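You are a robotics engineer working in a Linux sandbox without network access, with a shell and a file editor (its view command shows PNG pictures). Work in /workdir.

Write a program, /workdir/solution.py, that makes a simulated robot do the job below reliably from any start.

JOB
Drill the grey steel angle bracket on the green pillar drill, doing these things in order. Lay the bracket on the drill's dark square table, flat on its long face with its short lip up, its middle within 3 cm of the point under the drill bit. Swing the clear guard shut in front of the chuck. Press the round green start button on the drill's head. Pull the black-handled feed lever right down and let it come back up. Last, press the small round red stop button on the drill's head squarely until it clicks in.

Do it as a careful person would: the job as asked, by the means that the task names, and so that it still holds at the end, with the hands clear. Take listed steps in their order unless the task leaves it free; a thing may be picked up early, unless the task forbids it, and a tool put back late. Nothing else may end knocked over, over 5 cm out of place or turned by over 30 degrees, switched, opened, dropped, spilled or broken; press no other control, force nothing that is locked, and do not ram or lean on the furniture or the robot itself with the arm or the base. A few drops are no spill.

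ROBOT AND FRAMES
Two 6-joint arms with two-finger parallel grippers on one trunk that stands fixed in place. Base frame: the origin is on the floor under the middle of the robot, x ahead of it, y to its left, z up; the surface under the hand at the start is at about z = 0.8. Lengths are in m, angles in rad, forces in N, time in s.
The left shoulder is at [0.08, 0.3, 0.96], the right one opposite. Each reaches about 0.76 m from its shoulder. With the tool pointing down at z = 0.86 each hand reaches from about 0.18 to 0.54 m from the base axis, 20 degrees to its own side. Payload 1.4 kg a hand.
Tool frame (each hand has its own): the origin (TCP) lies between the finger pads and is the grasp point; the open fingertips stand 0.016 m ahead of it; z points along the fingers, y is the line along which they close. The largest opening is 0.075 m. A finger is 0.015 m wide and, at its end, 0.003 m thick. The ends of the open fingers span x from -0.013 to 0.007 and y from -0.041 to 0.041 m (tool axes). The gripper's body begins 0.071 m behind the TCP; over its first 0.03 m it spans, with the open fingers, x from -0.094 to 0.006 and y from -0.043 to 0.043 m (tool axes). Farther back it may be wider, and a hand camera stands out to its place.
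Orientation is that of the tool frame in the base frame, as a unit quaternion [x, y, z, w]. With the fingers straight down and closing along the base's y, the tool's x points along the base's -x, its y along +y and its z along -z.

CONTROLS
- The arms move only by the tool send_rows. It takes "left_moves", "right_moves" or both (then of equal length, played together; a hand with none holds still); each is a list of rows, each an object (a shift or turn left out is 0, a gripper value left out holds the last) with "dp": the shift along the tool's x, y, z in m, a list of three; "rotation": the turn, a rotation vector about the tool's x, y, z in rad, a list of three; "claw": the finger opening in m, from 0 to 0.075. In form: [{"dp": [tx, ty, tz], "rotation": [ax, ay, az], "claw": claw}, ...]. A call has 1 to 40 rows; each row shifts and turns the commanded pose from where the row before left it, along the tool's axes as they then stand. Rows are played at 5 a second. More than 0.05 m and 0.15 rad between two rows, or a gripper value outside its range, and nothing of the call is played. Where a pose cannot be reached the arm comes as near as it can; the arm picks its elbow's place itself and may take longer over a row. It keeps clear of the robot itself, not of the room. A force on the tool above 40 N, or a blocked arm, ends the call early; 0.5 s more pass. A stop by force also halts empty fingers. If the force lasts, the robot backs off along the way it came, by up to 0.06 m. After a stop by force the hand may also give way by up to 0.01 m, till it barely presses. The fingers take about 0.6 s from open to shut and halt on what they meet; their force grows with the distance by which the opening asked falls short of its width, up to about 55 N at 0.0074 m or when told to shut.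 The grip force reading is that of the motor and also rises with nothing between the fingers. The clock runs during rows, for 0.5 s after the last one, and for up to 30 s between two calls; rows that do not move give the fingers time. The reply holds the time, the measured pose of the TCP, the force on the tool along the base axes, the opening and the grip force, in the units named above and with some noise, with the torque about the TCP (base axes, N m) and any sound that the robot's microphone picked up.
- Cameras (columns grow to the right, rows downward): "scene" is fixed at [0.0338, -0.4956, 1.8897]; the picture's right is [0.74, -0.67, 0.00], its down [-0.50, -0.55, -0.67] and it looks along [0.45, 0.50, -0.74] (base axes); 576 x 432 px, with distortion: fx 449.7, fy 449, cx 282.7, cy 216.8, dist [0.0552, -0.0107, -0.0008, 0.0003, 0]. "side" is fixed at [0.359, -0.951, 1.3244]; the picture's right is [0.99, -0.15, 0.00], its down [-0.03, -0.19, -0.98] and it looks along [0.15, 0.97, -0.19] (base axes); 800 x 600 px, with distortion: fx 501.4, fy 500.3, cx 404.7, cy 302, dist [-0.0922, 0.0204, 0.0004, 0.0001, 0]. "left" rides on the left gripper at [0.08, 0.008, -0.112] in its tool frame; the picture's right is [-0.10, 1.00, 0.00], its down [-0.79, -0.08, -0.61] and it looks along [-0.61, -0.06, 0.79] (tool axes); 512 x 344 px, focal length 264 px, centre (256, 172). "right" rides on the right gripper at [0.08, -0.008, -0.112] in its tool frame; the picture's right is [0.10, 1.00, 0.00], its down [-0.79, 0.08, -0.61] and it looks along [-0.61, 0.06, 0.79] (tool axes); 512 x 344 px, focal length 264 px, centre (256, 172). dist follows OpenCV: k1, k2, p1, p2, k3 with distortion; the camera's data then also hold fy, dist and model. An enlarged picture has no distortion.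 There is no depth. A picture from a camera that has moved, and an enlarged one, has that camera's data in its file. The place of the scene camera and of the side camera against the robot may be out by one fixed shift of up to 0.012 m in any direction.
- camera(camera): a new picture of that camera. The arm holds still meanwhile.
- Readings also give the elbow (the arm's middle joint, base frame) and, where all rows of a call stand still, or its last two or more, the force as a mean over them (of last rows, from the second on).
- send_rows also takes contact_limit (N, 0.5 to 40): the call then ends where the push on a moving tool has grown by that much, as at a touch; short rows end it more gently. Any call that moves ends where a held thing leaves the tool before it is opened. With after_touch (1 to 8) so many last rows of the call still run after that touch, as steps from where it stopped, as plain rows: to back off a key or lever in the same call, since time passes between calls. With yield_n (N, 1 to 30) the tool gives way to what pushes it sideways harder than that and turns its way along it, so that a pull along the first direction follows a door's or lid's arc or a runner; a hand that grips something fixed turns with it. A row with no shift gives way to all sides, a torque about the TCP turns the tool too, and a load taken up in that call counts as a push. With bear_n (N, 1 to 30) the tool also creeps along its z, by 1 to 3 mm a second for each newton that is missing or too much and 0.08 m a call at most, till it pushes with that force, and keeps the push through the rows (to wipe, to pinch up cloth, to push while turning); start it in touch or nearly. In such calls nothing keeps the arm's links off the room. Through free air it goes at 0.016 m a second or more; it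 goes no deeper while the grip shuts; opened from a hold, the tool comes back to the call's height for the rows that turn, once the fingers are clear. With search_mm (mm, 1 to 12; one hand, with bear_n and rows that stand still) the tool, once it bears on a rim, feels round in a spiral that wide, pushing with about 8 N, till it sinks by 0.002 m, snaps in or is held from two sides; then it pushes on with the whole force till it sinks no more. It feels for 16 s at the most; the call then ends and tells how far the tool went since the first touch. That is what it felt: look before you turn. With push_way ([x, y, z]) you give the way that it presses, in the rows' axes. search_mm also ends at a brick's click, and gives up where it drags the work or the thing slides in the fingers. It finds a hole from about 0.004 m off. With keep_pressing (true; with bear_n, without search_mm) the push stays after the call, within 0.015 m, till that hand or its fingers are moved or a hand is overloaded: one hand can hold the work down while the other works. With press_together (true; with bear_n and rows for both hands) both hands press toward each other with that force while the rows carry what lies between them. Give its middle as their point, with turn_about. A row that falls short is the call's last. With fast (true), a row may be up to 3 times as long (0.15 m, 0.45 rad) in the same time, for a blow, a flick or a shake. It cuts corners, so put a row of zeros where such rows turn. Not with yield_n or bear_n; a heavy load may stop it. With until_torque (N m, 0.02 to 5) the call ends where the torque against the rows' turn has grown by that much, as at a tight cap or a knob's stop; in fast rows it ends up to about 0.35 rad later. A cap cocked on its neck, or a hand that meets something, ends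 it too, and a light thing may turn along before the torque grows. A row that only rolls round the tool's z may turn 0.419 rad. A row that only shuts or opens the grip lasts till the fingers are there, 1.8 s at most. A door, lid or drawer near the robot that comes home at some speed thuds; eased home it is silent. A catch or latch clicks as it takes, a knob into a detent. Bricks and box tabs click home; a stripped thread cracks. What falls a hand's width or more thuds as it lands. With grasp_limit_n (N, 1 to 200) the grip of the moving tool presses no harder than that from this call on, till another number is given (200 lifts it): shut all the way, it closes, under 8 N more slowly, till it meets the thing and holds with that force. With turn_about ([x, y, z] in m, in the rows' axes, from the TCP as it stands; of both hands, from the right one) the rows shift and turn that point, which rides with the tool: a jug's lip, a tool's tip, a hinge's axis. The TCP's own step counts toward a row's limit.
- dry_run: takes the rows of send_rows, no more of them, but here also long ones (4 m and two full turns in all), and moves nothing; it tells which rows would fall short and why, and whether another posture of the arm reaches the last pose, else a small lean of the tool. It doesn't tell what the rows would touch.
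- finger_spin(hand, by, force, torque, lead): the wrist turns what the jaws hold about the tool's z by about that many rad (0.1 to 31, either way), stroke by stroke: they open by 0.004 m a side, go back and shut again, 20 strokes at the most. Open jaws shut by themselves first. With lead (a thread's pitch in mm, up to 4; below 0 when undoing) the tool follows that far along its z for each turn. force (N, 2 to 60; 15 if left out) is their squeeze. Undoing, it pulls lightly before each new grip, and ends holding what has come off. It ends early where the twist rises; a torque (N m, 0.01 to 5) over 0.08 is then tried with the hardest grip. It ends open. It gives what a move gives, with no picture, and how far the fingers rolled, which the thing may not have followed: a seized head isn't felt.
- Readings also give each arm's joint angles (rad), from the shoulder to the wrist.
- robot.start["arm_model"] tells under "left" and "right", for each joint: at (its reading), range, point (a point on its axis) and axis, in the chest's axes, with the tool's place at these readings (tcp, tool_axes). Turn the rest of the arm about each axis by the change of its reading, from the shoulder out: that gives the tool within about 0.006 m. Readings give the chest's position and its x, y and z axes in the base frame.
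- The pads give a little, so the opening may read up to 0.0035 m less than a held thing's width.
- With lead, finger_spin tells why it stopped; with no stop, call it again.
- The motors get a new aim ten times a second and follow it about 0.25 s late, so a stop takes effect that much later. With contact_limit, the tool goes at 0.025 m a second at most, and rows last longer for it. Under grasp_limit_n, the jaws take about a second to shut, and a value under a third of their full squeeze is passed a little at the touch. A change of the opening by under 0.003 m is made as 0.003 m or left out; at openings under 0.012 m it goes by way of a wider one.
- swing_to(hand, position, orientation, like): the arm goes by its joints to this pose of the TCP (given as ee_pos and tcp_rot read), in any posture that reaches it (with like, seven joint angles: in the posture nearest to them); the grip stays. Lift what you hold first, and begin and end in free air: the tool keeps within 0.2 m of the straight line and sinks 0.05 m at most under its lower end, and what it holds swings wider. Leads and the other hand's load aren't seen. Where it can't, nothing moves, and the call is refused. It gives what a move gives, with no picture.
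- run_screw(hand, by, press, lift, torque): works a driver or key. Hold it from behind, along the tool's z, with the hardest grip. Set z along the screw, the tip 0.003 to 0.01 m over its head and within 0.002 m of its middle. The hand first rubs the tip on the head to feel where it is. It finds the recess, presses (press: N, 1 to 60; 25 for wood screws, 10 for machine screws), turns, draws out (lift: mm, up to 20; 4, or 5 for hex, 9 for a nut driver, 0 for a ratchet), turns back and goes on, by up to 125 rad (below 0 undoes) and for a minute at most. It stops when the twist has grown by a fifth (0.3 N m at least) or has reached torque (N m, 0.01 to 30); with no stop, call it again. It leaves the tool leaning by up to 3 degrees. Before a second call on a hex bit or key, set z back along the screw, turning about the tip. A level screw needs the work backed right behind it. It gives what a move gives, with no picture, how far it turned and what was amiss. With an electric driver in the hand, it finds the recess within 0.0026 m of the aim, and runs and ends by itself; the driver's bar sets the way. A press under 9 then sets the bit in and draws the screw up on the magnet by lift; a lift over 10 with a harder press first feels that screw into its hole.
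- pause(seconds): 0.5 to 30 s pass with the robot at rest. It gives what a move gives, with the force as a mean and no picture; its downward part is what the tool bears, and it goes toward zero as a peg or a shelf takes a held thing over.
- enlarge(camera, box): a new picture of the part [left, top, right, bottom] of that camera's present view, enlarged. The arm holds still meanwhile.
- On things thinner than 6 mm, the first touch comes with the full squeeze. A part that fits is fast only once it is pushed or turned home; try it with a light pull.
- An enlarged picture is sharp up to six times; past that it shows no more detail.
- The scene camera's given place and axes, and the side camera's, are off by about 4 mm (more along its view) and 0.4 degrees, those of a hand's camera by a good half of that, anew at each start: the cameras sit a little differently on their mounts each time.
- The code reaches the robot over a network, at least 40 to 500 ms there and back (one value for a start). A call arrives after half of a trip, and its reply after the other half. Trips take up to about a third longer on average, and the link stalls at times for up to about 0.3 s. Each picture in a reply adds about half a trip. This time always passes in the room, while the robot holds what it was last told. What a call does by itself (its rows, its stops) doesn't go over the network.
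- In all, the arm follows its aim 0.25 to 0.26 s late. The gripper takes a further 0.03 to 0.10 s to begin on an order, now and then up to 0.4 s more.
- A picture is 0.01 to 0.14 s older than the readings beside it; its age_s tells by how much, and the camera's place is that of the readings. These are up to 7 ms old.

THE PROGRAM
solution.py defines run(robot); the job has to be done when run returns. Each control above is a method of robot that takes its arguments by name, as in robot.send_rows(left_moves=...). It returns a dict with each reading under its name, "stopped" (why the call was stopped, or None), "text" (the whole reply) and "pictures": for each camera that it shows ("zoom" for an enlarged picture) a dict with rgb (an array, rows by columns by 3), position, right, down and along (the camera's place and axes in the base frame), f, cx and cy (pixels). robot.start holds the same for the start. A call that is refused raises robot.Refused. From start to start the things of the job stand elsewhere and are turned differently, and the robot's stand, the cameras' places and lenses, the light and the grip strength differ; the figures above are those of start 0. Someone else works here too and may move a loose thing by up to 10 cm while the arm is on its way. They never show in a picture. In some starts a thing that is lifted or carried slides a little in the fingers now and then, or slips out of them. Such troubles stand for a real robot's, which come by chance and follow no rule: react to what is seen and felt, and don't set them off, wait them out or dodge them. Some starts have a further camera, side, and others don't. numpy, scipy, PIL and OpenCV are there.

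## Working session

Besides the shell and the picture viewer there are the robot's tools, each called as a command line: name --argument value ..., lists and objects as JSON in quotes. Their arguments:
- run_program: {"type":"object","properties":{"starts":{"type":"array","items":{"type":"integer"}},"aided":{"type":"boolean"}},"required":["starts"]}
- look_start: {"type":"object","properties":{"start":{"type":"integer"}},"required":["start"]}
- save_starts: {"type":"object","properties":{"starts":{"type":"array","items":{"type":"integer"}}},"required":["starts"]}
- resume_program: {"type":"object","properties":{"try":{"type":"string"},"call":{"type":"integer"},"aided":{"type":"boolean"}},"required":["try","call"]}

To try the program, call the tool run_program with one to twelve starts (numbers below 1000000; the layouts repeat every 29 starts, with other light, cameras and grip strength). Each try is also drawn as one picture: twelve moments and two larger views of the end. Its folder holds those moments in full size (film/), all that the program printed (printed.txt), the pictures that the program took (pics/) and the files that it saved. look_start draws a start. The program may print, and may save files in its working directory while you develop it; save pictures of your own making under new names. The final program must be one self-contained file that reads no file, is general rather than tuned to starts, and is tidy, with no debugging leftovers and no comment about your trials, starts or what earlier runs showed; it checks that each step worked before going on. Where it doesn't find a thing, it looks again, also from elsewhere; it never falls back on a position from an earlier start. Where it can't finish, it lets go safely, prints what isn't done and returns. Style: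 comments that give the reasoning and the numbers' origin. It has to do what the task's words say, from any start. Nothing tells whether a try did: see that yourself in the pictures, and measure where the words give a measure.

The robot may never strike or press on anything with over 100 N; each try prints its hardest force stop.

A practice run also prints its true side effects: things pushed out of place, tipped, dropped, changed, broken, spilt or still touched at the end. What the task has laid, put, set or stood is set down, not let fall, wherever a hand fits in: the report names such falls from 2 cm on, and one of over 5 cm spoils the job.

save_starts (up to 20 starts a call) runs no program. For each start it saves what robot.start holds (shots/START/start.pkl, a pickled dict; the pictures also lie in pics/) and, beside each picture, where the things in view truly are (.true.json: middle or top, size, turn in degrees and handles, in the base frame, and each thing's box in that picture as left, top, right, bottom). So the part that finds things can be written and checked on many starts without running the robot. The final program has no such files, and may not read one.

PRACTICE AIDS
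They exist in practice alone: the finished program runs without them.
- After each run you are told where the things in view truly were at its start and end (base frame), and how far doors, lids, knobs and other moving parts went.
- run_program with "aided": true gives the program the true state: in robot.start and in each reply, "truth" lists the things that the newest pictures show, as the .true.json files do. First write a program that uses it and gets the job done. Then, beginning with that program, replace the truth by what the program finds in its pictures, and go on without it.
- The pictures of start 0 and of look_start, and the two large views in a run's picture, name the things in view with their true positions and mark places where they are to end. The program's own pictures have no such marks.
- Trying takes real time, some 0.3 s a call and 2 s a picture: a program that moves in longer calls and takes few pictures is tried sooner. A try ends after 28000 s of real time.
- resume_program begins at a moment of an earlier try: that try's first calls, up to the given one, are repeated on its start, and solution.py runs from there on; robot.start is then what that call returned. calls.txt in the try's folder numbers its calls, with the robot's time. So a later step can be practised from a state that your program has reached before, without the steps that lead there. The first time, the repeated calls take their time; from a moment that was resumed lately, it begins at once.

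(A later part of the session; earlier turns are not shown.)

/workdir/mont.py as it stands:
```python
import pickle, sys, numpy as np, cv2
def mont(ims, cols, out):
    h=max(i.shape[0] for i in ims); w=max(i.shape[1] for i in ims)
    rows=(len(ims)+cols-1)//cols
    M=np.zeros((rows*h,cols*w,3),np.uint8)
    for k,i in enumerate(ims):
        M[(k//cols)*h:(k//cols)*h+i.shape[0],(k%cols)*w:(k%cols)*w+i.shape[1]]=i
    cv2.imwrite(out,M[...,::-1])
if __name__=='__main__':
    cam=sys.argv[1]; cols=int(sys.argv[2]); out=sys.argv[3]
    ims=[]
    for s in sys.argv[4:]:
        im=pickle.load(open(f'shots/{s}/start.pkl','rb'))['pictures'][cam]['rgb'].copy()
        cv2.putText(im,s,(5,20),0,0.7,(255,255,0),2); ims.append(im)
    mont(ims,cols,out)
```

```bash
cd /workdir && cat build.sh harness.py ed.py lib.py | head -220; ls; ls keep
```

```text
#!/bin/sh
cd /workdir
if [ "$1" = dev ]; then printf "import sys; sys.path.insert(0,'/workdir')\nfrom harness import run\n" > solution.py
else cat parts/0_doc.txt parts/[a-g]_*.py > solution.py; python3 -c "import solution" && wc -l solution.py; fi
"development only: logs every call, and every fit against the truth"
import sys; sys.path.insert(0,'/workdir')
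import lib, pickle, numpy as np, time, traceback
from lib import *
class Proxy:
    def __init__(s,robot,replay=None):
        s.r=robot; s.start=replay[0][2] if replay else robot.start; s.Refused=getattr(robot,'Refused',KeyError); s.log=[('start',{},s.start)]; s.T={}; s.take(s.start); s.replay=replay; s.t=0; s.cmd={h:read_pose(s.start,h) for h in HANDS}
    def take(s,o):
        for t in o.get('truth',[]) or []: s.T[t['name']]=t
        s.t=o.get('time',getattr(s,'t',0))
    def __getattr__(s,n):
        def f(**k):
            if s.replay and len(s.log)<len(s.replay):
                assert s.replay[len(s.log)][0]==n,(len(s.log),n); o=s.replay[len(s.log)][2]
            else: o=getattr(s.r,n)(**k)
            rep=s.replay and len(s.log)<len(s.replay)
            if rep: k=s.replay[len(s.log)][1]
            for h in HANDS:
                for r in k.get(h+'_moves',[]): s.cmd[h]=s.cmd[h]@frame(r.get('dp',(0,0,0)),turn(r.get('rotation',(0,0,0))))
                if o.get('stopped') and (h+'_moves' in k): s.cmd[h]=read_pose(o,h)
                if rep and h+'_moves' in k: S['job'].arms[h].command=s.cmd[h]
            s.log.append((n,k,o)); s.take(o)
            ex=[l for l in o['text'].split('\n') if l.startswith(('heard','stopped')) or 'out of reach' in l or 'itself' in l]
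            if ex: out('   !',len(s.log)-1,[e[:110] for e in ex])
            return o
        return f
LOG=[]; DATA=[]
def out(*a): LOG.append(' '.join(str(x) for x in a))
def P(T): return '(%.3f %.3f %.3f y%.0f)'%(*T[:3,3],yaw_of(T))
S={}
def shot_now(*a): S['shot'](*a)
def instrument(px,pics):
    def wrap(cls,name,after=None,before=None):
        f=getattr(cls,name)
        def g(self,*a,**k):
            if cls is Job: S['job']=self
            if before: before(self,*a,**k)
            r=f(self,*a,**k)
            if after: after(self,r,*a,**k)
            return r
        setattr(cls,name,g)
    def tb():
        B=px.T.get('engine bracket'); D=px.T.get('drill table')
        return '' if not B or not D else 'true (%.3f %.3f %.3f y%.0f t%s)'%(*(np.array(B['centre'])-D['top']-[0,0,.015]),B['yaw']-90,B['tilt'])
    def now(n): return px.T.get(n,{}).get('now')
    def head(n,fmt=lambda *a,**k:''): return lambda s,*a,**k: out('#%d t%.0f %s'%(len(px.log)-1,px.t,n),fmt(*a,**k))
    ft=Belief.fit
    def fit(b,view,shape,where,loose=False):
        T0=b.tool(view.camera) if view.camera in HANDS else None
        q=ft(b,view,shape,where,loose); S['q']=q; S['d']=twist_of(inverse(T0)@b.tool(view.camera)) if T0 is not None else np.zeros(6)
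        if shape is BRACKET: S.setdefault('bq',[]).append(round(float(q),2))
        return q
    Belief.fit=fit
    def shot(j,v,tag):
        if v is None: return
        im=draw(j.belief,v,[(DRILL,np.eye(4))]+([(BRACKET,j.belief.bracket())] if j.bracket_known else [])); im=cv2.resize(im,(512,344))
        if v.camera in HANDS: im=np.ascontiguousarray(im[::-1,::-1])
        cv2.putText(im,'%d %s %s'%(len(px.log)-1,v.camera,tag),(5,18),0,.6,(255,255,0),2); pics[len(px.log)-1]=im
    S['shot']=shot
    def ag(j,r,v): out('   gauge #%d'%(len(px.log)-1),v.camera,'q%.2f'%S['q'],np.degrees(S['d'][:3]).round(1),(S['d'][3:]*1000).round()); shot(j,v,'q%.2f'%S['q'])
    wrap(Job,'gauge',ag)
    def asb(j,r,v): out('   spot',r,sorted(S.pop('bq',[]))[::-1][:3],P(j.belief.bracket()),tb()); shot(j,v,str(r))
    def dump(j,v):
        if v is not None:
            B=px.T.get('engine bracket'); D=px.T.get('drill table')
            DATA.append(dict(call=len(px.log)-1,belief=copy.deepcopy(j.belief).__dict__,known=j.bracket_known,camera=v.camera,picture=list(px.log[-1][2]['pictures'].values())[0],free=v.free.copy(),
                true=B and D and (np.array(B['centre'])-D['top']-[0,0,.015],B['yaw']-90,B['tilt'])))
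    wrap(Job,'spot_bracket',asb,before=dump)
    wrap(Job,'check_grip',lambda j,r,a: out('   grip',S.pop('bq',''),P(j.belief.bracket()),np.degrees(twist_of(j.belief.bracket())[:3]).round(1),'moved',np.degrees(j.belief.state[4:7]).round(1),(j.belief.state[7:10]*1000).round(),tb()))
    wrap(Job,'carry',before=head('carry',lambda w,t:'%s %s'%(w,P(t))))
    wrap(Job,'push',before=head('push',lambda sl,h,ps:'%s at %s %dcm to %s p%.0f r%.0f'%(h,apply(inverse(sl[0])@ps[0],TIP)[:2].round(3),len(sl)-1,P(sl[-1]),np.degrees(np.arccos(-ps[0][2,2])),np.degrees(np.arctan2(ps[0][2,1],-ps[0][2,0])))))
    wrap(Job,'drag',before=head('drag',lambda sl,h,ax:'%s %dcm to %s'%(h,len(sl)-1,P(sl[-1]))))
    wrap(Job,'see_guard',lambda j,r,h: out('   guard',r,j.guard,'true',now('chuck guard')))
    wrap(Job,'see_lever',lambda j,r,h: out('   lever up',r,now('drill feed lever')))
    wrap(Job,'see_panel',lambda j,r,h: out('   panel',h,r[2]))
    def acp(j,r,h): out('   place',S.pop('bq',''),P(j.belief.bracket()),tb(),'corner',(apply(inverse(j.belief.bracket())@j.belief.tool(h),FINGER[2])*1000).round(1),'elb %.2f'%j.belief.joints[h][2])
    wrap(Job,'check_place',acp); wrap(Job,'find_drill')
    for n in ('find_bracket','set_down','shut_guard','switch','pull_lever','recover','finish'): wrap(Job,n,before=head(n))
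    def ac(a,r,goal,**k): a.miss(goal)>.003 and out('   creep',a.hand[0],'#%d'%(len(px.log)-1),((a.pose-goal)[:3,3]*1000).round(1),np.degrees(twist_of(inverse(goal)@a.pose)[:3]).round(1),'trim',np.degrees(a.trim).round(1))
    wrap(Arm,'creep',ac)
    def am(a,r,pose,step=0,**k):
        if 'force' in k and k['force'][2]<0: (LOG[-1].startswith('    lag') or out('    lag')); LOG[-1]+=' %d,%d,%d'%tuple(((a.pose-pose)[:3,3]*1000).round())
        elif 'force' in k: out('      push',a.hand[0],np.round(k['force'],1),((a.pose-pose)[:3,3]*1000).round(1),np.degrees(twist_of(inverse(pose)@a.pose)[:3]).round(1),'F',px.log[-1][2][a.hand+'_force'])
    wrap(Arm,'move',am)
    def at(a,r,pose,force,sq): (LOG[-1].startswith('    lev') or out('    lev')); LOG[-1]+=' %.0f/%.0f:%.0f'%(LEVER_REST-np.degrees(np.arctan2(a.pose[2,3]-.3,.02-a.pose[0,3])),now('drill feed lever') or 0,length(force))
    wrap(Arm,'tug',at)
def run(robot,replay=None):
    px=Proxy(robot,replay); pics={}; instrument(px,pics); t0=time.process_time()
    lib.print=lambda *a: (out('PRINT',*a),print(*a))
    try: lib.run(px)
    except Exception: tb=[l for l in traceback.format_exc().split('\n') if l.startswith('  File') and 'harness' not in l]; tb=[l.split('/')[-1] for l in tb]+[traceback.format_exc().split('\n')[-2][:200]]; out(*tb); print(tb[-3:])
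    out('calls',len(px.log),'t',px.t,'cpu %.0f'%(time.process_time()-t0)); print(LOG[-1])
    if robot is None: return pics
    pickle.dump(DATA,open('spots.pkl','wb'))
    open('dev.txt','w').write('\n'.join(LOG)+'\n'); pickle.dump(px.log,open('calls.pkl','wb')); pickle.dump({k:cv2.imencode('.jpg',v)[1] for k,v in pics.items()},open('shots.pkl','wb'))

def resume(runname,n):
    return lambda robot: run(robot,pickle.load(open(f'/workdir/runs/{runname}/calls.pkl','rb'))[:n+1])
def edit(p,*pairs):
    p='/workdir/parts/'+p; s=open(p).read()
    for a,b in pairs:
        assert s.count(a)==1,(p,a,s.count(a)); s=s.replace(a,b)
    open(p,'w').write(s)
def swap(p,a,b,new):
    p='/workdir/parts/'+p; s=open(p).read(); i=s.index(a); j=s.index(b,i+1); open(p,'w').write(s[:i]+new+s[j:])
import pickle,sys,glob,json,time
for f in sorted(glob.glob('/workdir/parts/[a-y]_*.py')): exec(compile(open(f).read(),f,'exec'))
from mont import mont
np.set_printoptions(precision=4,suppress=True,linewidth=170)
def truth(s):
    T={}
    for f in glob.glob(f'/workdir/shots/{s}/pics/*.true.json'):
        for t in json.load(open(f))['things']: T[t['name']]=t
    return T
def start(s): return pickle.load(open(f'/workdir/shots/{s}/start.pkl','rb'))
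def draw(b,view,things,z=1,gamma=.7):
    im=cv2.resize((255*(view.rgb/255.)**gamma*(.75+.25*view.free[...,None])).astype(np.uint8),None,fx=z,fy=z,interpolation=cv2.INTER_CUBIC)
    for sh,pose in things:
        P=inverse(b.eye(view))@pose; pts=apply(P,sh.edges(inverse(P)[:3,3],5/view.focal)[0])
        for u in view.pixels(pts[view.shows(pts)]): cv2.circle(im,tuple(np.round((u+.5)*z-.5).astype(int)),1,(255,0,255) if sh is DRILL else (255,255,0),-1 )
    return im
__pycache__
a.txt
b.txt
build.sh
bv.pkl
cal1.py
cal2.py
cl.py
cq.py
dev.py
e45.py
e46.py
e47.py
e48.py
e49.py
e50.py
e51.py
e52.py
ed.py
fing.py
fit0.py
harness.py
herr.py
hv.pkl
keep
kin.py
lagdata.pkl
lg.sh
lib.py
meas.py
mont.py
mvs.py
par.pkl
parts
pics
pm.py
rp.py
rs.py
runs
shots
show.py
solution.py
start0
stiff.py
summ.py
t.py
t1.py
t10.py
t11.py
t12.py
t13.py
t14.py
t15.py
t16.py
t17.py
t18.py
t19.py
t2.py
t20.pkl
t20.py
t21.py
t22.py
t23.py
t24.py
t25.py
t26.py
t27.pkl
t27.py
t28.py
t29.log
t29.py
t29.txt
t2a.py
t3.py
t30.log
t30.py
t30.txt
t4.py
t5.py
t6.py
t7.py
t8.py
t9.py
v
vp.py
vs.py
parts_v2
parts_v3
parts_v4
parts_v5
rake_exp.py
v1.py
v10.py
v11.py
v4.py
v5.py
v6.py
v7.py
v8.py
v9.py
```

run_program --starts '[51048,51049,51050,51051,51052,51053,51054,51055,51056,51057,51058,51059]'

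```text
start 51048: the program ran to its end; ended at 401 s after 207 calls; force stops 0; side effects: none; picture: runs/068_start51048/film.png
truly, at the start (base frame, m): engine bracket middle [0.694, -0.336, 0.815], turned 90.0 degrees; drill table top [0.65, 0.0, 0.92], turned -90.0 degrees; chuck guard middle [0.633, 0.117, 1.076], turned to 90.0 degrees (shut 0.0, open 100.0); pillar drill start button middle [0.576, 0.028, 1.25], slid to -0.0 (shut 0.0, open 0.004); drill feed lever middle [0.591, -0.089, 1.305], turned to -0.0 degrees (shut 0.0, open 100.0); pillar drill stop button middle [0.576, -0.028, 1.25], slid to -0.0 (shut 0.0, open 0.004); hand tools drawer middle [0.603, -0.2, 0.659], slid to 0.0 (shut 0.0, open 0.359); pressed parts bin middle [0.67, 0.57, 0.84], turned -90.0 degrees; drill chuck middle [0.65, 0.0, 1.069], turned to 0.0 degrees (shut 0.0, open 360.0)
truly, at the end (base frame, m): engine bracket middle [0.639, 0.003, 0.935], turned 91.0 degrees; drill table top [0.65, 0.0, 0.92], turned -90.0 degrees; chuck guard middle [0.614, 0.014, 1.076], turned to 0.0 degrees (shut 0.0, open 100.0); pillar drill start button middle [0.576, 0.028, 1.25], slid to -0.0 (shut 0.0, open 0.004); drill feed lever middle [0.591, -0.089, 1.305], turned to -0.0 degrees (shut 0.0, open 100.0); pillar drill stop button middle [0.576, -0.028, 1.25], slid to -0.0 (shut 0.0, open 0.004); wire wheel start button middle [0.581, -0.61, 0.86], slid to -0.0 (shut 0.0, open 0.004); wire wheel stop button middle [0.581, -0.665, 0.86], slid to -0.0 (shut 0.0, open 0.004)
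truly, parts that move: chuck guard turns from 0 (shut) to 100 (open) degrees: 90 at the start, 0 to 90 on the way, 0 at the end; pillar drill start button slides from 0 (shut) to 4 (open) mm: -0 at the start, -0 to 4 on the way, -0 at the end; drill feed lever turns from 0 (shut) to 100 (open) degrees: -0 at the start, -0 to 80.1 on the way, -0 at the end; pillar drill stop button slides from 0 (shut) to 4 (open) mm: -0 at the start, -0 to 4 on the way, -0 at the end; hand tools drawer slides from 0 (shut) to 359 (open) mm: 0 at the start, 0 to 0 on the way, 0 at the end; drill chuck turns from 0 (shut) to 360 (open) degrees: 0 at the start, 0 to 329118 on the way, 329118 at the end; drill quill slides from 0 (shut) to 80 (open) mm: -0 at the start, -0 to 64.1 on the way, -0 at the end; wire wheel start button slides from 0 (shut) to 4 (open) mm: -0 at the start, -0 to -0 on the way, -0 at the end
Trying again: the right hand was stopped: stopped in row 3 (right hand): the held thing left the tool; the commanded pose is now the measured one
Trying again: the bracket seems to have been moved
The bracket is drilled and the drill is stopped.

start 51049: the program ran to its end; ended at 322 s after 180 calls; force stops 0; side effects: none; picture: runs/068_start51049/film.png
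truly, at the start (base frame, m): engine bracket middle [0.554, -0.177, 0.815], turned 90.0 degrees; drill table top [0.65, 0.05, 0.92], turned -90.0 degrees; chuck guard middle [0.633, 0.167, 1.076], turned to 90.0 degrees (shut 0.0, open 100.0); pillar drill start button middle [0.576, 0.078, 1.25], slid to -0.0 (shut 0.0, open 0.004); drill feed lever middle [0.591, -0.039, 1.305], turned to -0.0 degrees (shut 0.0, open 100.0); pillar drill stop button middle [0.576, 0.022, 1.25], slid to -0.0 (shut 0.0, open 0.004); hand tools drawer middle [0.603, -0.15, 0.659], slid to 0.0 (shut 0.0, open 0.359); drill chuck middle [0.65, 0.05, 1.069], turned to 0.0 degrees (shut 0.0, open 360.0); pressed parts bin middle [0.67, 0.62, 0.84], turned -90.0 degrees; drill quill middle [0.65, 0.05, 1.143], slid to -0.0 (shut 0.0, open 0.08)
truly, at the end (base frame, m): engine bracket middle [0.639, 0.053, 0.935], turned 90.0 degrees; drill table top [0.65, 0.05, 0.92], turned -90.0 degrees; chuck guard middle [0.614, 0.064, 1.076], turned to -0.0 degrees (shut 0.0, open 100.0); pillar drill start button middle [0.576, 0.078, 1.25], slid to -0.0 (shut 0.0, open 0.004); drill feed lever middle [0.591, -0.039, 1.305], turned to -0.0 degrees (shut 0.0, open 100.0); pillar drill stop button middle [0.576, 0.022, 1.25], slid to -0.0 (shut 0.0, open 0.004); wire wheel start button middle [0.581, -0.56, 0.86], slid to -0.0 (shut 0.0, open 0.004); wire wheel stop button middle [0.581, -0.615, 0.86], slid to -0.0 (shut 0.0, open 0.004)
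truly, parts that move: chuck guard turns from 0 (shut) to 100 (open) degrees: 90 at the start, -0 to 90 on the way, -0 at the end; pillar drill start button slides from 0 (shut) to 4 (open) mm: -0 at the start, -0 to 4 on the way, -0 at the end; drill feed lever turns from 0 (shut) to 100 (open) degrees: -0 at the start, -0 to 80.1 on the way, -0 at the end; pillar drill stop button slides from 0 (shut) to 4 (open) mm: -0 at the start, -0 to 4 on the way, -0 at the end; hand tools drawer slides from 0 (shut) to 359 (open) mm: 0 at the start, 0 to 0 on the way, 0 at the end; drill chuck turns from 0 (shut) to 360 (open) degrees: 0 at the start, 0 to 372450 on the way, 372450 at the end; drill quill slides from 0 (shut) to 80 (open) mm: -0 at the start, -0 to 64.1 on the way, -0 at the end; wire wheel start button slides from 0 (shut) to 4 (open) mm: -0 at the start, -0 to -0 on the way, -0 at the end
The bracket is drilled and the drill is stopped.

start 51050: the program ran to its end; ended at 286 s after 160 calls; force stops 0; side effects: none; picture: runs/068_start51050/film.png
truly, at the start (base frame, m): engine bracket middle [0.436, -0.257, 0.815], turned 90.0 degrees; drill table top [0.65, 0.0, 0.92], turned -90.0 degrees; chuck guard middle [0.633, 0.117, 1.076], turned to 90.0 degrees (shut 0.0, open 100.0); pillar drill start button middle [0.576, 0.028, 1.25], slid to -0.0 (shut 0.0, open 0.004); drill feed lever middle [0.591, -0.089, 1.305], turned to -0.0 degrees (shut 0.0, open 100.0); pillar drill stop button middle [0.576, -0.028, 1.25], slid to -0.0 (shut 0.0, open 0.004); hand tools drawer middle [0.603, -0.2, 0.659], slid to 0.0 (shut 0.0, open 0.359); pressed parts bin middle [0.67, 0.57, 0.84], turned -90.0 degrees; drill chuck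 middle [0.65, 0.0, 1.069], turned to 0.0 degrees (shut 0.0, open 360.0)
truly, at the end (base frame, m): engine bracket middle [0.639, 0.001, 0.935], turned 89.0 degrees; drill table top [0.65, 0.0, 0.92], turned -90.0 degrees; chuck guard middle [0.614, 0.014, 1.076], turned to 0.0 degrees (shut 0.0, open 100.0); pillar drill start button middle [0.576, 0.028, 1.25], slid to -0.0 (shut 0.0, open 0.004); drill feed lever middle [0.591, -0.089, 1.305], turned to -0.0 degrees (shut 0.0, open 100.0); pillar drill stop button middle [0.576, -0.028, 1.25], slid to -0.0 (shut 0.0, open 0.004)
truly, parts that move: chuck guard turns from 0 (shut) to 100 (open) degrees: 90 at the start, 0 to 90 on the way, 0 at the end; pillar drill start button slides from 0 (shut) to 4 (open) mm: -0 at the start, -0 to 4 on the way, -0 at the end; drill feed lever turns from 0 (shut) to 100 (open) degrees: -0 at the start, -0 to 80.1 on the way, -0 at the end; pillar drill stop button slides from 0 (shut) to 4 (open) mm: -0 at the start, -0 to 4 on the way, -0 at the end; hand tools drawer slides from 0 (shut) to 359 (open) mm: 0 at the start, 0 to 0 on the way, 0 at the end; drill chuck turns from 0 (shut) to 360 (open) degrees: 0 at the start, 0 to 385421 on the way, 385421 at the end; drill quill slides from 0 (shut) to 80 (open) mm: -0 at the start, -0 to 64.1 on the way, -0 at the end; wire wheel start button slides from 0 (shut) to 4 (open) mm: -0 at the start, -0 to -0 on the way, -0 at the end
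The bracket is drilled and the drill is stopped.

start 51051: the program ran to its end; ended at 293 s after 178 calls; force stops 0; side effects: none; picture: runs/068_start51051/film.png
truly, at the start (base frame, m): engine bracket middle [0.671, -0.208, 0.815], turned 90.0 degrees; drill table top [0.7, 0.0, 0.92], turned -90.0 degrees; chuck guard middle [0.683, 0.117, 1.076], turned to 90.0 degrees (shut 0.0, open 100.0); pillar drill start button middle [0.626, 0.028, 1.25], slid to -0.0 (shut 0.0, open 0.004); drill feed lever middle [0.641, -0.089, 1.305], turned to -0.0 degrees (shut 0.0, open 100.0); pillar drill stop button middle [0.626, -0.028, 1.25], slid to -0.0 (shut 0.0, open 0.004); hand tools drawer middle [0.653, -0.2, 0.659], slid to 0.0 (shut 0.0, open 0.359); pressed parts bin middle [0.72, 0.57, 0.84], turned -90.0 degrees; wire wheel stop button middle [0.631, -0.665, 0.86], slid to -0.0 (shut 0.0, open 0.004)
truly, at the end (base frame, m): engine bracket middle [0.694, -0.003, 0.935], turned 89.0 degrees; drill table top [0.7, 0.0, 0.92], turned -90.0 degrees; chuck guard middle [0.664, 0.014, 1.076], turned to -0.0 degrees (shut 0.0, open 100.0); pillar drill start button middle [0.626, 0.028, 1.25], slid to -0.0 (shut 0.0, open 0.004); drill feed lever middle [0.641, -0.089, 1.305], turned to -0.0 degrees (shut 0.0, open 100.0); pillar drill stop button middle [0.626, -0.028, 1.25], slid to -0.0 (shut 0.0, open 0.004); wire wheel start button middle [0.631, -0.61, 0.86], slid to -0.0 (shut 0.0, open 0.004)
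truly, parts that move: chuck guard turns from 0 (shut) to 100 (open) degrees: 90 at the start, -0 to 90 on the way, -0 at the end; pillar drill start button slides from 0 (shut) to 4 (open) mm: -0 at the start, -0 to 4 on the way, -0 at the end; drill feed lever turns from 0 (shut) to 100 (open) degrees: -0 at the start, -0 to 80.1 on the way, -0 at the end; pillar drill stop button slides from 0 (shut) to 4 (open) mm: -0 at the start, -0 to 4 on the way, -0 at the end; hand tools drawer slides from 0 (shut) to 359 (open) mm: 0 at the start, 0 to 0 on the way, 0 at the end; wire wheel stop button slides from 0 (shut) to 4 (open) mm: -0 at the start, -0 to -0 on the way, -0 at the end; drill chuck turns from 0 (shut) to 360 (open) degrees: 0 at the start, 0 to 302051 on the way, 302051 at the end; drill quill slides from 0 (shut) to 80 (open) mm: -0 at the start, -0 to 64.1 on the way, -0 at the end
The bracket is drilled and the drill is stopped.

start 51052: the program ran to its end; ended at 363 s after 219 calls; force stops 0; side effects: none; picture: runs/068_start51052/film.png
truly, at the start (base frame, m): engine bracket middle [0.642, -0.172, 0.815], turned 90.0 degrees; drill table top [0.7, 0.0, 0.92], turned -90.0 degrees; chuck guard middle [0.683, 0.117, 1.076], turned to 90.0 degrees (shut 0.0, open 100.0); pillar drill start button middle [0.626, 0.028, 1.25], slid to -0.0 (shut 0.0, open 0.004); drill feed lever middle [0.641, -0.089, 1.305], turned to -0.0 degrees (shut 0.0, open 100.0); pillar drill stop button middle [0.626, -0.028, 1.25], slid to -0.0 (shut 0.0, open 0.004); hand tools drawer middle [0.653, -0.2, 0.659], slid to 0.0 (shut 0.0, open 0.359); pressed parts bin middle [0.72, 0.57, 0.84], turned -90.0 degrees
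truly, at the end (base frame, m): engine bracket middle [0.695, 0.0, 0.935], turned 90.0 degrees; drill table top [0.7, 0.0, 0.92], turned -90.0 degrees; chuck guard middle [0.664, 0.014, 1.076], turned to 0.0 degrees (shut 0.0, open 100.0); pillar drill start button middle [0.626, 0.028, 1.25], slid to -0.0 (shut 0.0, open 0.004); drill feed lever middle [0.641, -0.089, 1.305], turned to -0.0 degrees (shut 0.0, open 100.0); pillar drill stop button middle [0.626, -0.028, 1.25], slid to -0.0 (shut 0.0, open 0.004)
truly, parts that move: chuck guard turns from 0 (shut) to 100 (open) degrees: 90 at the start, 0 to 90 on the way, 0 at the end; pillar drill start button slides from 0 (shut) to 4 (open) mm: -0 at the start, -0 to 4 on the way, -0 at the end; drill feed lever turns from 0 (shut) to 100 (open) degrees: -0 at the start, -0 to 80.1 on the way, -0 at the end; pillar drill stop button slides from 0 (shut) to 4 (open) mm: -0 at the start, -0 to 4 on the way, -0 at the end; hand tools drawer slides from 0 (shut) to 359 (open) mm: 0 at the start, 0 to 0 on the way, 0 at the end; drill chuck turns from 0 (shut) to 360 (open) degrees: 0 at the start, 0 to 321122 on the way, 321122 at the end; drill quill slides from 0 (shut) to 80 (open) mm: -0 at the start, -0 to 64.1 on the way, -0 at the end; wire wheel start button slides from 0 (shut) to 4 (open) mm: -0 at the start, -0 to -0 on the way, -0 at the end
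The bracket is drilled and the drill is stopped.

start 51053: the program ran to its end; ended at 279 s after 175 calls; force stops 0; side effects: none; picture: runs/068_start51053/film.png
truly, at the start (base frame, m): engine bracket middle [0.563, -0.331, 0.815], turned 90.0 degrees; drill table top [0.65, -0.05, 0.92], turned -90.0 degrees; chuck guard middle [0.633, 0.067, 1.076], turned to 90.0 degrees (shut 0.0, open 100.0); pillar drill start button middle [0.576, -0.022, 1.25], slid to -0.0 (shut 0.0, open 0.004); drill feed lever middle [0.591, -0.139, 1.305], turned to -0.0 degrees (shut 0.0, open 100.0); pillar drill stop button middle [0.576, -0.078, 1.25], slid to -0.0 (shut 0.0, open 0.004); wire wheel start button middle [0.581, -0.66, 0.86], slid to -0.0 (shut 0.0, open 0.004); wire wheel stop button middle [0.581, -0.715, 0.86], slid to -0.0 (shut 0.0, open 0.004); pressed parts bin middle [0.67, 0.52, 0.84], turned -90.0 degrees; eccentric shaft middle [0.442, -0.97, 0.842], turned 90.0 degrees
truly, at the end (base frame, m): engine bracket middle [0.643, -0.045, 0.935], turned 91.0 degrees; drill table top [0.65, -0.05, 0.92], turned -90.0 degrees; chuck guard middle [0.614, -0.036, 1.076], turned to -0.0 degrees (shut 0.0, open 100.0); pillar drill start button middle [0.576, -0.022, 1.25], slid to -0.0 (shut 0.0, open 0.004); drill feed lever middle [0.591, -0.139, 1.305], turned to -0.0 degrees (shut 0.0, open 100.0); pillar drill stop button middle [0.576, -0.078, 1.25], slid to -0.0 (shut 0.0, open 0.004); wire wheel start button middle [0.581, -0.66, 0.86], slid to -0.0 (shut 0.0, open 0.004)
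truly, parts that move: chuck guard turns from 0 (shut) to 100 (open) degrees: 90 at the start, -0 to 90 on the way, -0 at the end; pillar drill start button slides from 0 (shut) to 4 (open) mm: -0 at the start, -0 to 4 on the way, -0 at the end; drill feed lever turns from 0 (shut) to 100 (open) degrees: -0 at the start, -0 to 80.1 on the way, -0 at the end; pillar drill stop button slides from 0 (shut) to 4 (open) mm: -0 at the start, -0 to 4 on the way, -0 at the end; wire wheel start button slides from 0 (shut) to 4 (open) mm: -0 at the start, -0 to -0 on the way, -0 at the end; wire wheel stop button slides from 0 (shut) to 4 (open) mm: -0 at the start, -0 to -0 on the way, -0 at the end; drill chuck turns from 0 (shut) to 360 (open) degrees: 0 at the start, 0 to 305087 on the way, 305087 at the end; drill quill slides from 0 (shut) to 80 (open) mm: -0 at the start, -0 to 64.1 on the way, -0 at the end
The bracket is drilled and the drill is stopped.

start 51054: the program ran to its end; ended at 371 s after 181 calls; force stops 0; side effects: none; picture: runs/068_start51054/film.png
truly, at the start (base frame, m): engine bracket middle [0.576, -0.243, 0.815], turned 90.0 degrees; drill table top [0.7, 0.0, 0.92], turned -90.0 degrees; chuck guard middle [0.683, 0.117, 1.076], turned to 90.0 degrees (shut 0.0, open 100.0); pillar drill start button middle [0.626, 0.028, 1.25], slid to -0.0 (shut 0.0, open 0.004); drill feed lever middle [0.641, -0.089, 1.305], turned to -0.0 degrees (shut 0.0, open 100.0); pillar drill stop button middle [0.626, -0.028, 1.25], slid to -0.0 (shut 0.0, open 0.004); hand tools drawer middle [0.653, -0.2, 0.659], slid to 0.0 (shut 0.0, open 0.359); wire wheel start button middle [0.631, -0.61, 0.86], slid to -0.0 (shut 0.0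, open 0.004); wire wheel stop button middle [0.631, -0.665, 0.86], slid to -0.0 (shut 0.0, open 0.004); pressed parts bin middle [0.72, 0.57, 0.84], turned -90.0 degrees
truly, at the end (base frame, m): engine bracket middle [0.689, 0.001, 0.935], turned 90.0 degrees; drill table top [0.7, 0.0, 0.92], turned -90.0 degrees; chuck guard middle [0.664, 0.014, 1.076], turned to -0.0 degrees (shut 0.0, open 100.0); pillar drill start button middle [0.626, 0.028, 1.25], slid to -0.0 (shut 0.0, open 0.004); drill feed lever middle [0.641, -0.089, 1.305], turned to -0.0 degrees (shut 0.0, open 100.0); pillar drill stop button middle [0.626, -0.028, 1.25], slid to -0.0 (shut 0.0, open 0.004); wire wheel start button middle [0.631, -0.61, 0.86], slid to -0.0 (shut 0.0, open 0.004)
truly, parts that move: chuck guard turns from 0 (shut) to 100 (open) degrees: 90 at the start, -0 to 90 on the way, -0 at the end; pillar drill start button slides from 0 (shut) to 4 (open) mm: -0 at the start, -0 to 4 on the way, -0 at the end; drill feed lever turns from 0 (shut) to 100 (open) degrees: -0 at the start, -0 to 80.1 on the way, -0 at the end; pillar drill stop button slides from 0 (shut) to 4 (open) mm: -0 at the start, -0 to 4 on the way, -0 at the end; hand tools drawer slides from 0 (shut) to 359 (open) mm: 0 at the start, 0 to 0 on the way, 0 at the end; wire wheel start button slides from 0 (shut) to 4 (open) mm: -0 at the start, -0 to -0 on the way, -0 at the end; wire wheel stop button slides from 0 (shut) to 4 (open) mm: -0 at the start, -0 to -0 on the way, -0 at the end; drill chuck turns from 0 (shut) to 360 (open) degrees: 0 at the start, 0 to 419769 on the way, 419769 at the end
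The bracket is drilled and the drill is stopped.

start 51055: the program ran to its end; ended at 356 s after 203 calls; force stops 0; side effects: none; picture: runs/068_start51055/film.png
truly, at the start (base frame, m): engine bracket middle [0.664, -0.177, 0.815], turned 90.0 degrees; drill table top [0.7, 0.0, 0.92], turned -90.0 degrees; chuck guard middle [0.683, 0.117, 1.076], turned to 90.0 degrees (shut 0.0, open 100.0); pillar drill start button middle [0.626, 0.028, 1.25], slid to -0.0 (shut 0.0, open 0.004); drill feed lever middle [0.641, -0.089, 1.305], turned to -0.0 degrees (shut 0.0, open 100.0); pillar drill stop button middle [0.626, -0.028, 1.25], slid to -0.0 (shut 0.0, open 0.004); hand tools drawer middle [0.653, -0.2, 0.659], slid to 0.0 (shut 0.0, open 0.359); pressed parts bin middle [0.72, 0.57, 0.84], turned -90.0 degrees
truly, at the end (base frame, m): engine bracket middle [0.697, -0.001, 0.935], turned 90.0 degrees; drill table top [0.7, 0.0, 0.92], turned -90.0 degrees; chuck guard middle [0.664, 0.014, 1.076], turned to -0.0 degrees (shut 0.0, open 100.0); pillar drill start button middle [0.626, 0.028, 1.25], slid to -0.0 (shut 0.0, open 0.004); drill feed lever middle [0.641, -0.089, 1.305], turned to -0.0 degrees (shut 0.0, open 100.0); pillar drill stop button middle [0.626, -0.028, 1.25], slid to -0.0 (shut 0.0, open 0.004); wire wheel start button middle [0.631, -0.61, 0.86], slid to -0.0 (shut 0.0, open 0.004)
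truly, parts that move: chuck guard turns from 0 (shut) to 100 (open) degrees: 90 at the start, -0 to 90 on the way, -0 at the end; pillar drill start button slides from 0 (shut) to 4 (open) mm: -0 at the start, -0 to 4 on the way, -0 at the end; drill feed lever turns from 0 (shut) to 100 (open) degrees: -0 at the start, -0 to 80.1 on the way, -0 at the end; pillar drill stop button slides from 0 (shut) to 4 (open) mm: -0 at the start, -0 to 4 on the way, -0 at the end; hand tools drawer slides from 0 (shut) to 359 (open) mm: 0 at the start, 0 to 0 on the way, 0 at the end; drill chuck turns from 0 (shut) to 360 (open) degrees: 0 at the start, 0 to 356695 on the way, 356695 at the end; drill quill slides from 0 (shut) to 80 (open) mm: -0 at the start, -0 to 64.1 on the way, -0 at the end; wire wheel start button slides from 0 (shut) to 4 (open) mm: -0 at the start, -0 to -0 on the way, -0 at the end
The bracket is drilled and the drill is stopped.

start 51056: the program ran to its end; ended at 338 s after 183 calls; force stops 0; side effects: none; picture: runs/068_start51056/film.png
truly, at the start (base frame, m): engine bracket middle [0.651, -0.257, 0.815], turned 90.0 degrees; drill table top [0.7, 0.0, 0.92], turned -90.0 degrees; chuck guard middle [0.683, 0.117, 1.076], turned to 90.0 degrees (shut 0.0, open 100.0); pillar drill start button middle [0.626, 0.028, 1.25], slid to -0.0 (shut 0.0, open 0.004); drill feed lever middle [0.641, -0.089, 1.305], turned to -0.0 degrees (shut 0.0, open 100.0); pillar drill stop button middle [0.626, -0.028, 1.25], slid to -0.0 (shut 0.0, open 0.004); hand tools drawer middle [0.653, -0.2, 0.659], slid to 0.0 (shut 0.0, open 0.359); wire wheel start button middle [0.631, -0.61, 0.86], slid to -0.0 (shut 0.0, open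 0.004); pressed parts bin middle [0.72, 0.57, 0.84], turned -90.0 degrees; wire wheel stop button middle [0.631, -0.665, 0.86], slid to -0.0 (shut 0.0, open 0.004)
truly, at the end (base frame, m): engine bracket middle [0.69, 0.0, 0.935], turned 90.0 degrees; drill table top [0.7, 0.0, 0.92], turned -90.0 degrees; chuck guard middle [0.664, 0.014, 1.076], turned to -0.0 degrees (shut 0.0, open 100.0); pillar drill start button middle [0.626, 0.028, 1.25], slid to -0.0 (shut 0.0, open 0.004); drill feed lever middle [0.641, -0.089, 1.305], turned to -0.0 degrees (shut 0.0, open 100.0); pillar drill stop button middle [0.626, -0.028, 1.25], slid to -0.0 (shut 0.0, open 0.004); wire wheel start button middle [0.631, -0.61, 0.86], slid to -0.0 (shut 0.0, open 0.004); wire wheel stop button middle [0.631, -0.665, 0.86], slid to -0.0 (shut 0.0, open 0.004)
truly, parts that move: chuck guard turns from 0 (shut) to 100 (open) degrees: 90 at the start, -0 to 90 on the way, -0 at the end; pillar drill start button slides from 0 (shut) to 4 (open) mm: -0 at the start, -0 to 4 on the way, -0 at the end; drill feed lever turns from 0 (shut) to 100 (open) degrees: -0 at the start, -0 to 80.1 on the way, -0 at the end; pillar drill stop button slides from 0 (shut) to 4 (open) mm: -0 at the start, -0 to 4 on the way, -0 at the end; hand tools drawer slides from 0 (shut) to 359 (open) mm: 0 at the start, 0 to 0 on the way, 0 at the end; wire wheel start button slides from 0 (shut) to 4 (open) mm: -0 at the start, -0 to -0 on the way, -0 at the end; wire wheel stop button slides from 0 (shut) to 4 (open) mm: -0 at the start, -0 to -0 on the way, -0 at the end; drill chuck turns from 0 (shut) to 360 (open) degrees: 0 at the start, 0 to 354477 on the way, 354477 at the end
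The bracket is drilled and the drill is stopped.

start 51057: the program ran to its end; ended at 340 s after 186 calls; force stops 0; side effects: none; picture: runs/068_start51057/film.png
truly, at the start (base frame, m): engine bracket middle [0.673, -0.218, 0.815], turned 90.0 degrees; drill table top [0.7, 0.05, 0.92], turned -90.0 degrees; chuck guard middle [0.683, 0.167, 1.076], turned to 90.0 degrees (shut 0.0, open 100.0); pillar drill start button middle [0.626, 0.078, 1.25], slid to -0.0 (shut 0.0, open 0.004); drill feed lever middle [0.641, -0.039, 1.305], turned to -0.0 degrees (shut 0.0, open 100.0); pillar drill stop button middle [0.626, 0.022, 1.25], slid to -0.0 (shut 0.0, open 0.004); wire wheel start button middle [0.631, -0.56, 0.86], slid to -0.0 (shut 0.0, open 0.004); hand tools drawer middle [0.653, -0.15, 0.659], slid to 0.0 (shut 0.0, open 0.359); wire wheel stop button middle [0.631, -0.615, 0.86], slid to -0.0 (shut 0.0, open 0.004); drill chuck middle [0.7, 0.05, 1.069], turned to 0.0 degrees (shut 0.0, open 360.0)
truly, at the end (base frame, m): engine bracket middle [0.691, 0.052, 0.935], turned 90.0 degrees; drill table top [0.7, 0.05, 0.92], turned -90.0 degrees; chuck guard middle [0.664, 0.064, 1.076], turned to -0.0 degrees (shut 0.0, open 100.0); pillar drill start button middle [0.626, 0.078, 1.25], slid to -0.0 (shut 0.0, open 0.004); drill feed lever middle [0.641, -0.039, 1.305], turned to -0.0 degrees (shut 0.0, open 100.0); pillar drill stop button middle [0.626, 0.022, 1.25], slid to -0.0 (shut 0.0, open 0.004); wire wheel start button middle [0.631, -0.56, 0.86], slid to -0.0 (shut 0.0, open 0.004); wire wheel stop button middle [0.631, -0.615, 0.86], slid to -0.0 (shut 0.0, open 0.004)
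truly, parts that move: chuck guard turns from 0 (shut) to 100 (open) degrees: 90 at the start, -0 to 90 on the way, -0 at the end; pillar drill start button slides from 0 (shut) to 4 (open) mm: -0 at the start, -0 to 4 on the way, -0 at the end; drill feed lever turns from 0 (shut) to 100 (open) degrees: -0 at the start, -0 to 80.1 on the way, -0 at the end; pillar drill stop button slides from 0 (shut) to 4 (open) mm: -0 at the start, -0 to 4 on the way, -0 at the end; wire wheel start button slides from 0 (shut) to 4 (open) mm: -0 at the start, -0 to -0 on the way, -0 at the end; hand tools drawer slides from 0 (shut) to 359 (open) mm: 0 at the start, 0 to 0 on the way, 0 at the end; wire wheel stop button slides from 0 (shut) to 4 (open) mm: -0 at the start, -0 to -0 on the way, -0 at the end; drill chuck turns from 0 (shut) to 360 (open) degrees: 0 at the start, 0 to 357112 on the way, 357112 at the end
The bracket is drilled and the drill is stopped.

start 51058: the program ran to its end; ended at 330 s after 183 calls; force stops 0; side effects: none; picture: runs/068_start51058/film.png
truly, at the start (base frame, m): engine bracket middle [0.609, -0.273, 0.815], turned 90.0 degrees; drill table top [0.7, 0.0, 0.92], turned -90.0 degrees; chuck guard middle [0.683, 0.117, 1.076], turned to 90.0 degrees (shut 0.0, open 100.0); pillar drill start button middle [0.626, 0.028, 1.25], slid to -0.0 (shut 0.0, open 0.004); drill feed lever middle [0.641, -0.089, 1.305], turned to -0.0 degrees (shut 0.0, open 100.0); pillar drill stop button middle [0.626, -0.028, 1.25], slid to -0.0 (shut 0.0, open 0.004); hand tools drawer middle [0.653, -0.2, 0.659], slid to 0.0 (shut 0.0, open 0.359); pressed parts bin middle [0.72, 0.57, 0.84], turned -90.0 degrees
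truly, at the end (base frame, m): engine bracket middle [0.692, -0.002, 0.935], turned 90.0 degrees; drill table top [0.7, 0.0, 0.92], turned -90.0 degrees; chuck guard middle [0.664, 0.014, 1.076], turned to -0.0 degrees (shut 0.0, open 100.0); pillar drill start button middle [0.626, 0.028, 1.25], slid to -0.0 (shut 0.0, open 0.004); drill feed lever middle [0.641, -0.089, 1.305], turned to -0.0 degrees (shut 0.0, open 100.0); pillar drill stop button middle [0.626, -0.028, 1.25], slid to -0.0 (shut 0.0, open 0.004)
truly, parts that move: chuck guard turns from 0 (shut) to 100 (open) degrees: 90 at the start, -0 to 90 on the way, -0 at the end; pillar drill start button slides from 0 (shut) to 4 (open) mm: -0 at the start, -0 to 4 on the way, -0 at the end; drill feed lever turns from 0 (shut) to 100 (open) degrees: -0 at the start, -0 to 80.1 on the way, -0 at the end; pillar drill stop button slides from 0 (shut) to 4 (open) mm: -0 at the start, -0 to 4 on the way, -0 at the end; hand tools drawer slides from 0 (shut) to 359 (open) mm: 0 at the start, 0 to 0 on the way, 0 at the end; drill chuck turns from 0 (shut) to 360 (open) degrees: 0 at the start, 0 to 364256 on the way, 364256 at the end; drill quill slides from 0 (shut) to 80 (open) mm: -0 at the start, -0 to 64.1 on the way, -0 at the end
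The bracket is drilled and the drill is stopped.

start 51059: the program ran to its end; ended at 316 s after 183 calls; force stops 0; side effects: none; picture: runs/068_start51059/film.png
truly, at the start (base frame, m): engine bracket middle [0.64, -0.236, 0.815], turned 90.0 degrees; drill table top [0.7, 0.0, 0.92], turned -90.0 degrees; chuck guard middle [0.683, 0.117, 1.076], turned to 90.0 degrees (shut 0.0, open 100.0); pillar drill start button middle [0.626, 0.028, 1.25], slid to -0.0 (shut 0.0, open 0.004); drill feed lever middle [0.641, -0.089, 1.305], turned to -0.0 degrees (shut 0.0, open 100.0); pillar drill stop button middle [0.626, -0.028, 1.25], slid to -0.0 (shut 0.0, open 0.004); hand tools drawer middle [0.653, -0.2, 0.659], slid to 0.0 (shut 0.0, open 0.359); pressed parts bin middle [0.72, 0.57, 0.84], turned -90.0 degrees
truly, at the end (base frame, m): engine bracket middle [0.692, 0.0, 0.935], turned 90.0 degrees; drill table top [0.7, 0.0, 0.92], turned -90.0 degrees; chuck guard middle [0.664, 0.014, 1.076], turned to -0.0 degrees (shut 0.0, open 100.0); pillar drill start button middle [0.626, 0.028, 1.25], slid to -0.0 (shut 0.0, open 0.004); drill feed lever middle [0.641, -0.089, 1.305], turned to -0.0 degrees (shut 0.0, open 100.0); pillar drill stop button middle [0.626, -0.028, 1.25], slid to -0.0 (shut 0.0, open 0.004); wire wheel start button middle [0.631, -0.61, 0.86], slid to -0.0 (shut 0.0, open 0.004)
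truly, parts that move: chuck guard turns from 0 (shut) to 100 (open) degrees: 90 at the start, -0 to 90 on the way, -0 at the end; pillar drill start button slides from 0 (shut) to 4 (open) mm: -0 at the start, -0 to 4 on the way, -0 at the end; drill feed lever turns from 0 (shut) to 100 (open) degrees: -0 at the start, -0 to 80.1 on the way, -0 at the end; pillar drill stop button slides from 0 (shut) to 4 (open) mm: -0 at the start, -0 to 4 on the way, -0 at the end; hand tools drawer slides from 0 (shut) to 359 (open) mm: 0 at the start, 0 to 0 on the way, 0 at the end; drill chuck turns from 0 (shut) to 360 (open) degrees: 0 at the start, 0 to 312704 on the way, 312704 at the end; drill quill slides from 0 (shut) to 80 (open) mm: -0 at the start, -0 to 64.1 on the way, -0 at the end; wire wheel start button slides from 0 (shut) to 4 (open) mm: -0 at the start, -0 to -0 on the way, -0 at the end
The bracket is drilled and the drill is stopped.
```

View /workdir/runs/068_start51048/film.png

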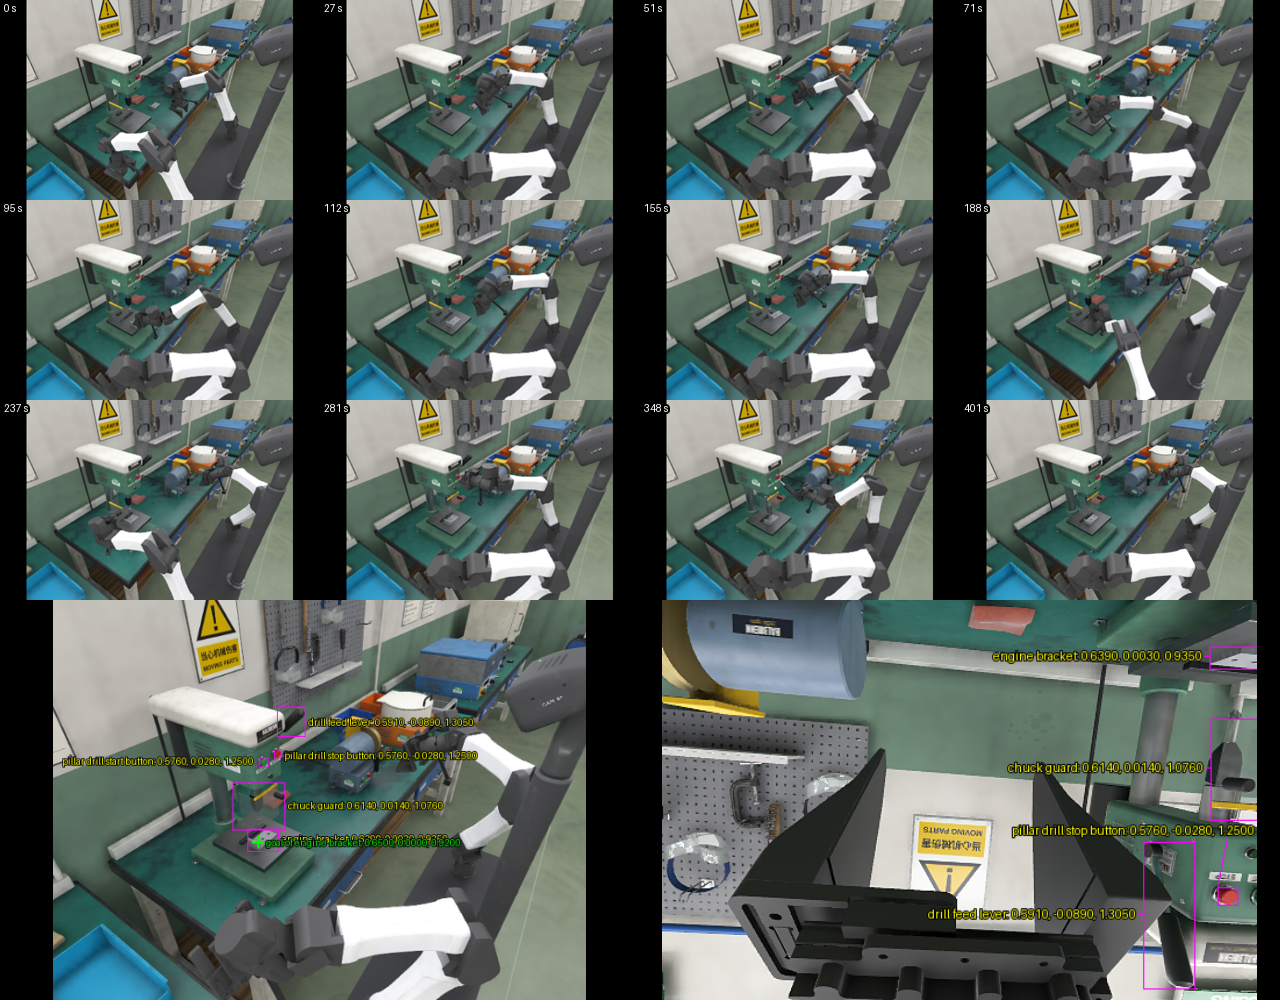

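```bash
cd /workdir && cmp solution.py keep/v11.py && cmp solution.py runs/068_start51059/solution.py && echo "same as tested"; grep -nE "^(import|from) |open\(|pickle|truth|workdir|sleep" solution.py; grep -n "print(" solution.py; grep -niE "#.*(start [0-9]|trial|earlier run|layout|debug)" solution.py; python3 -m pyflakes solution.py 2>&1 | head -5; for d in runs/06[678]_*; do n=$(grep -c "left the tool" $d/printed.txt); [ $n -gt 0 ] && echo $d $n; done; ls -d runs/06[678]_* | wc -l
```

```text
same as tested
8:import copy
9:import itertools
11:import cv2
12:import numpy as np
13:from scipy.spatial.transform import Rotation
1622:                print("Trying again:", trouble)
1636:                print("Could not %s: %s" % (name, trouble))
1654:            print("Giving up:", trouble)
1655:            print("Not done:", "; ".join(name for name, *_ in steps[done:]))
1658:    print("The bracket is drilled and the drill is stopped.")
python3.13: No module named pyflakes
runs/066_start51029 1
runs/066_start51033 1
runs/067_start51036 1
runs/067_start51039 3
runs/067_start51042 1
runs/068_start51048 1
36
```

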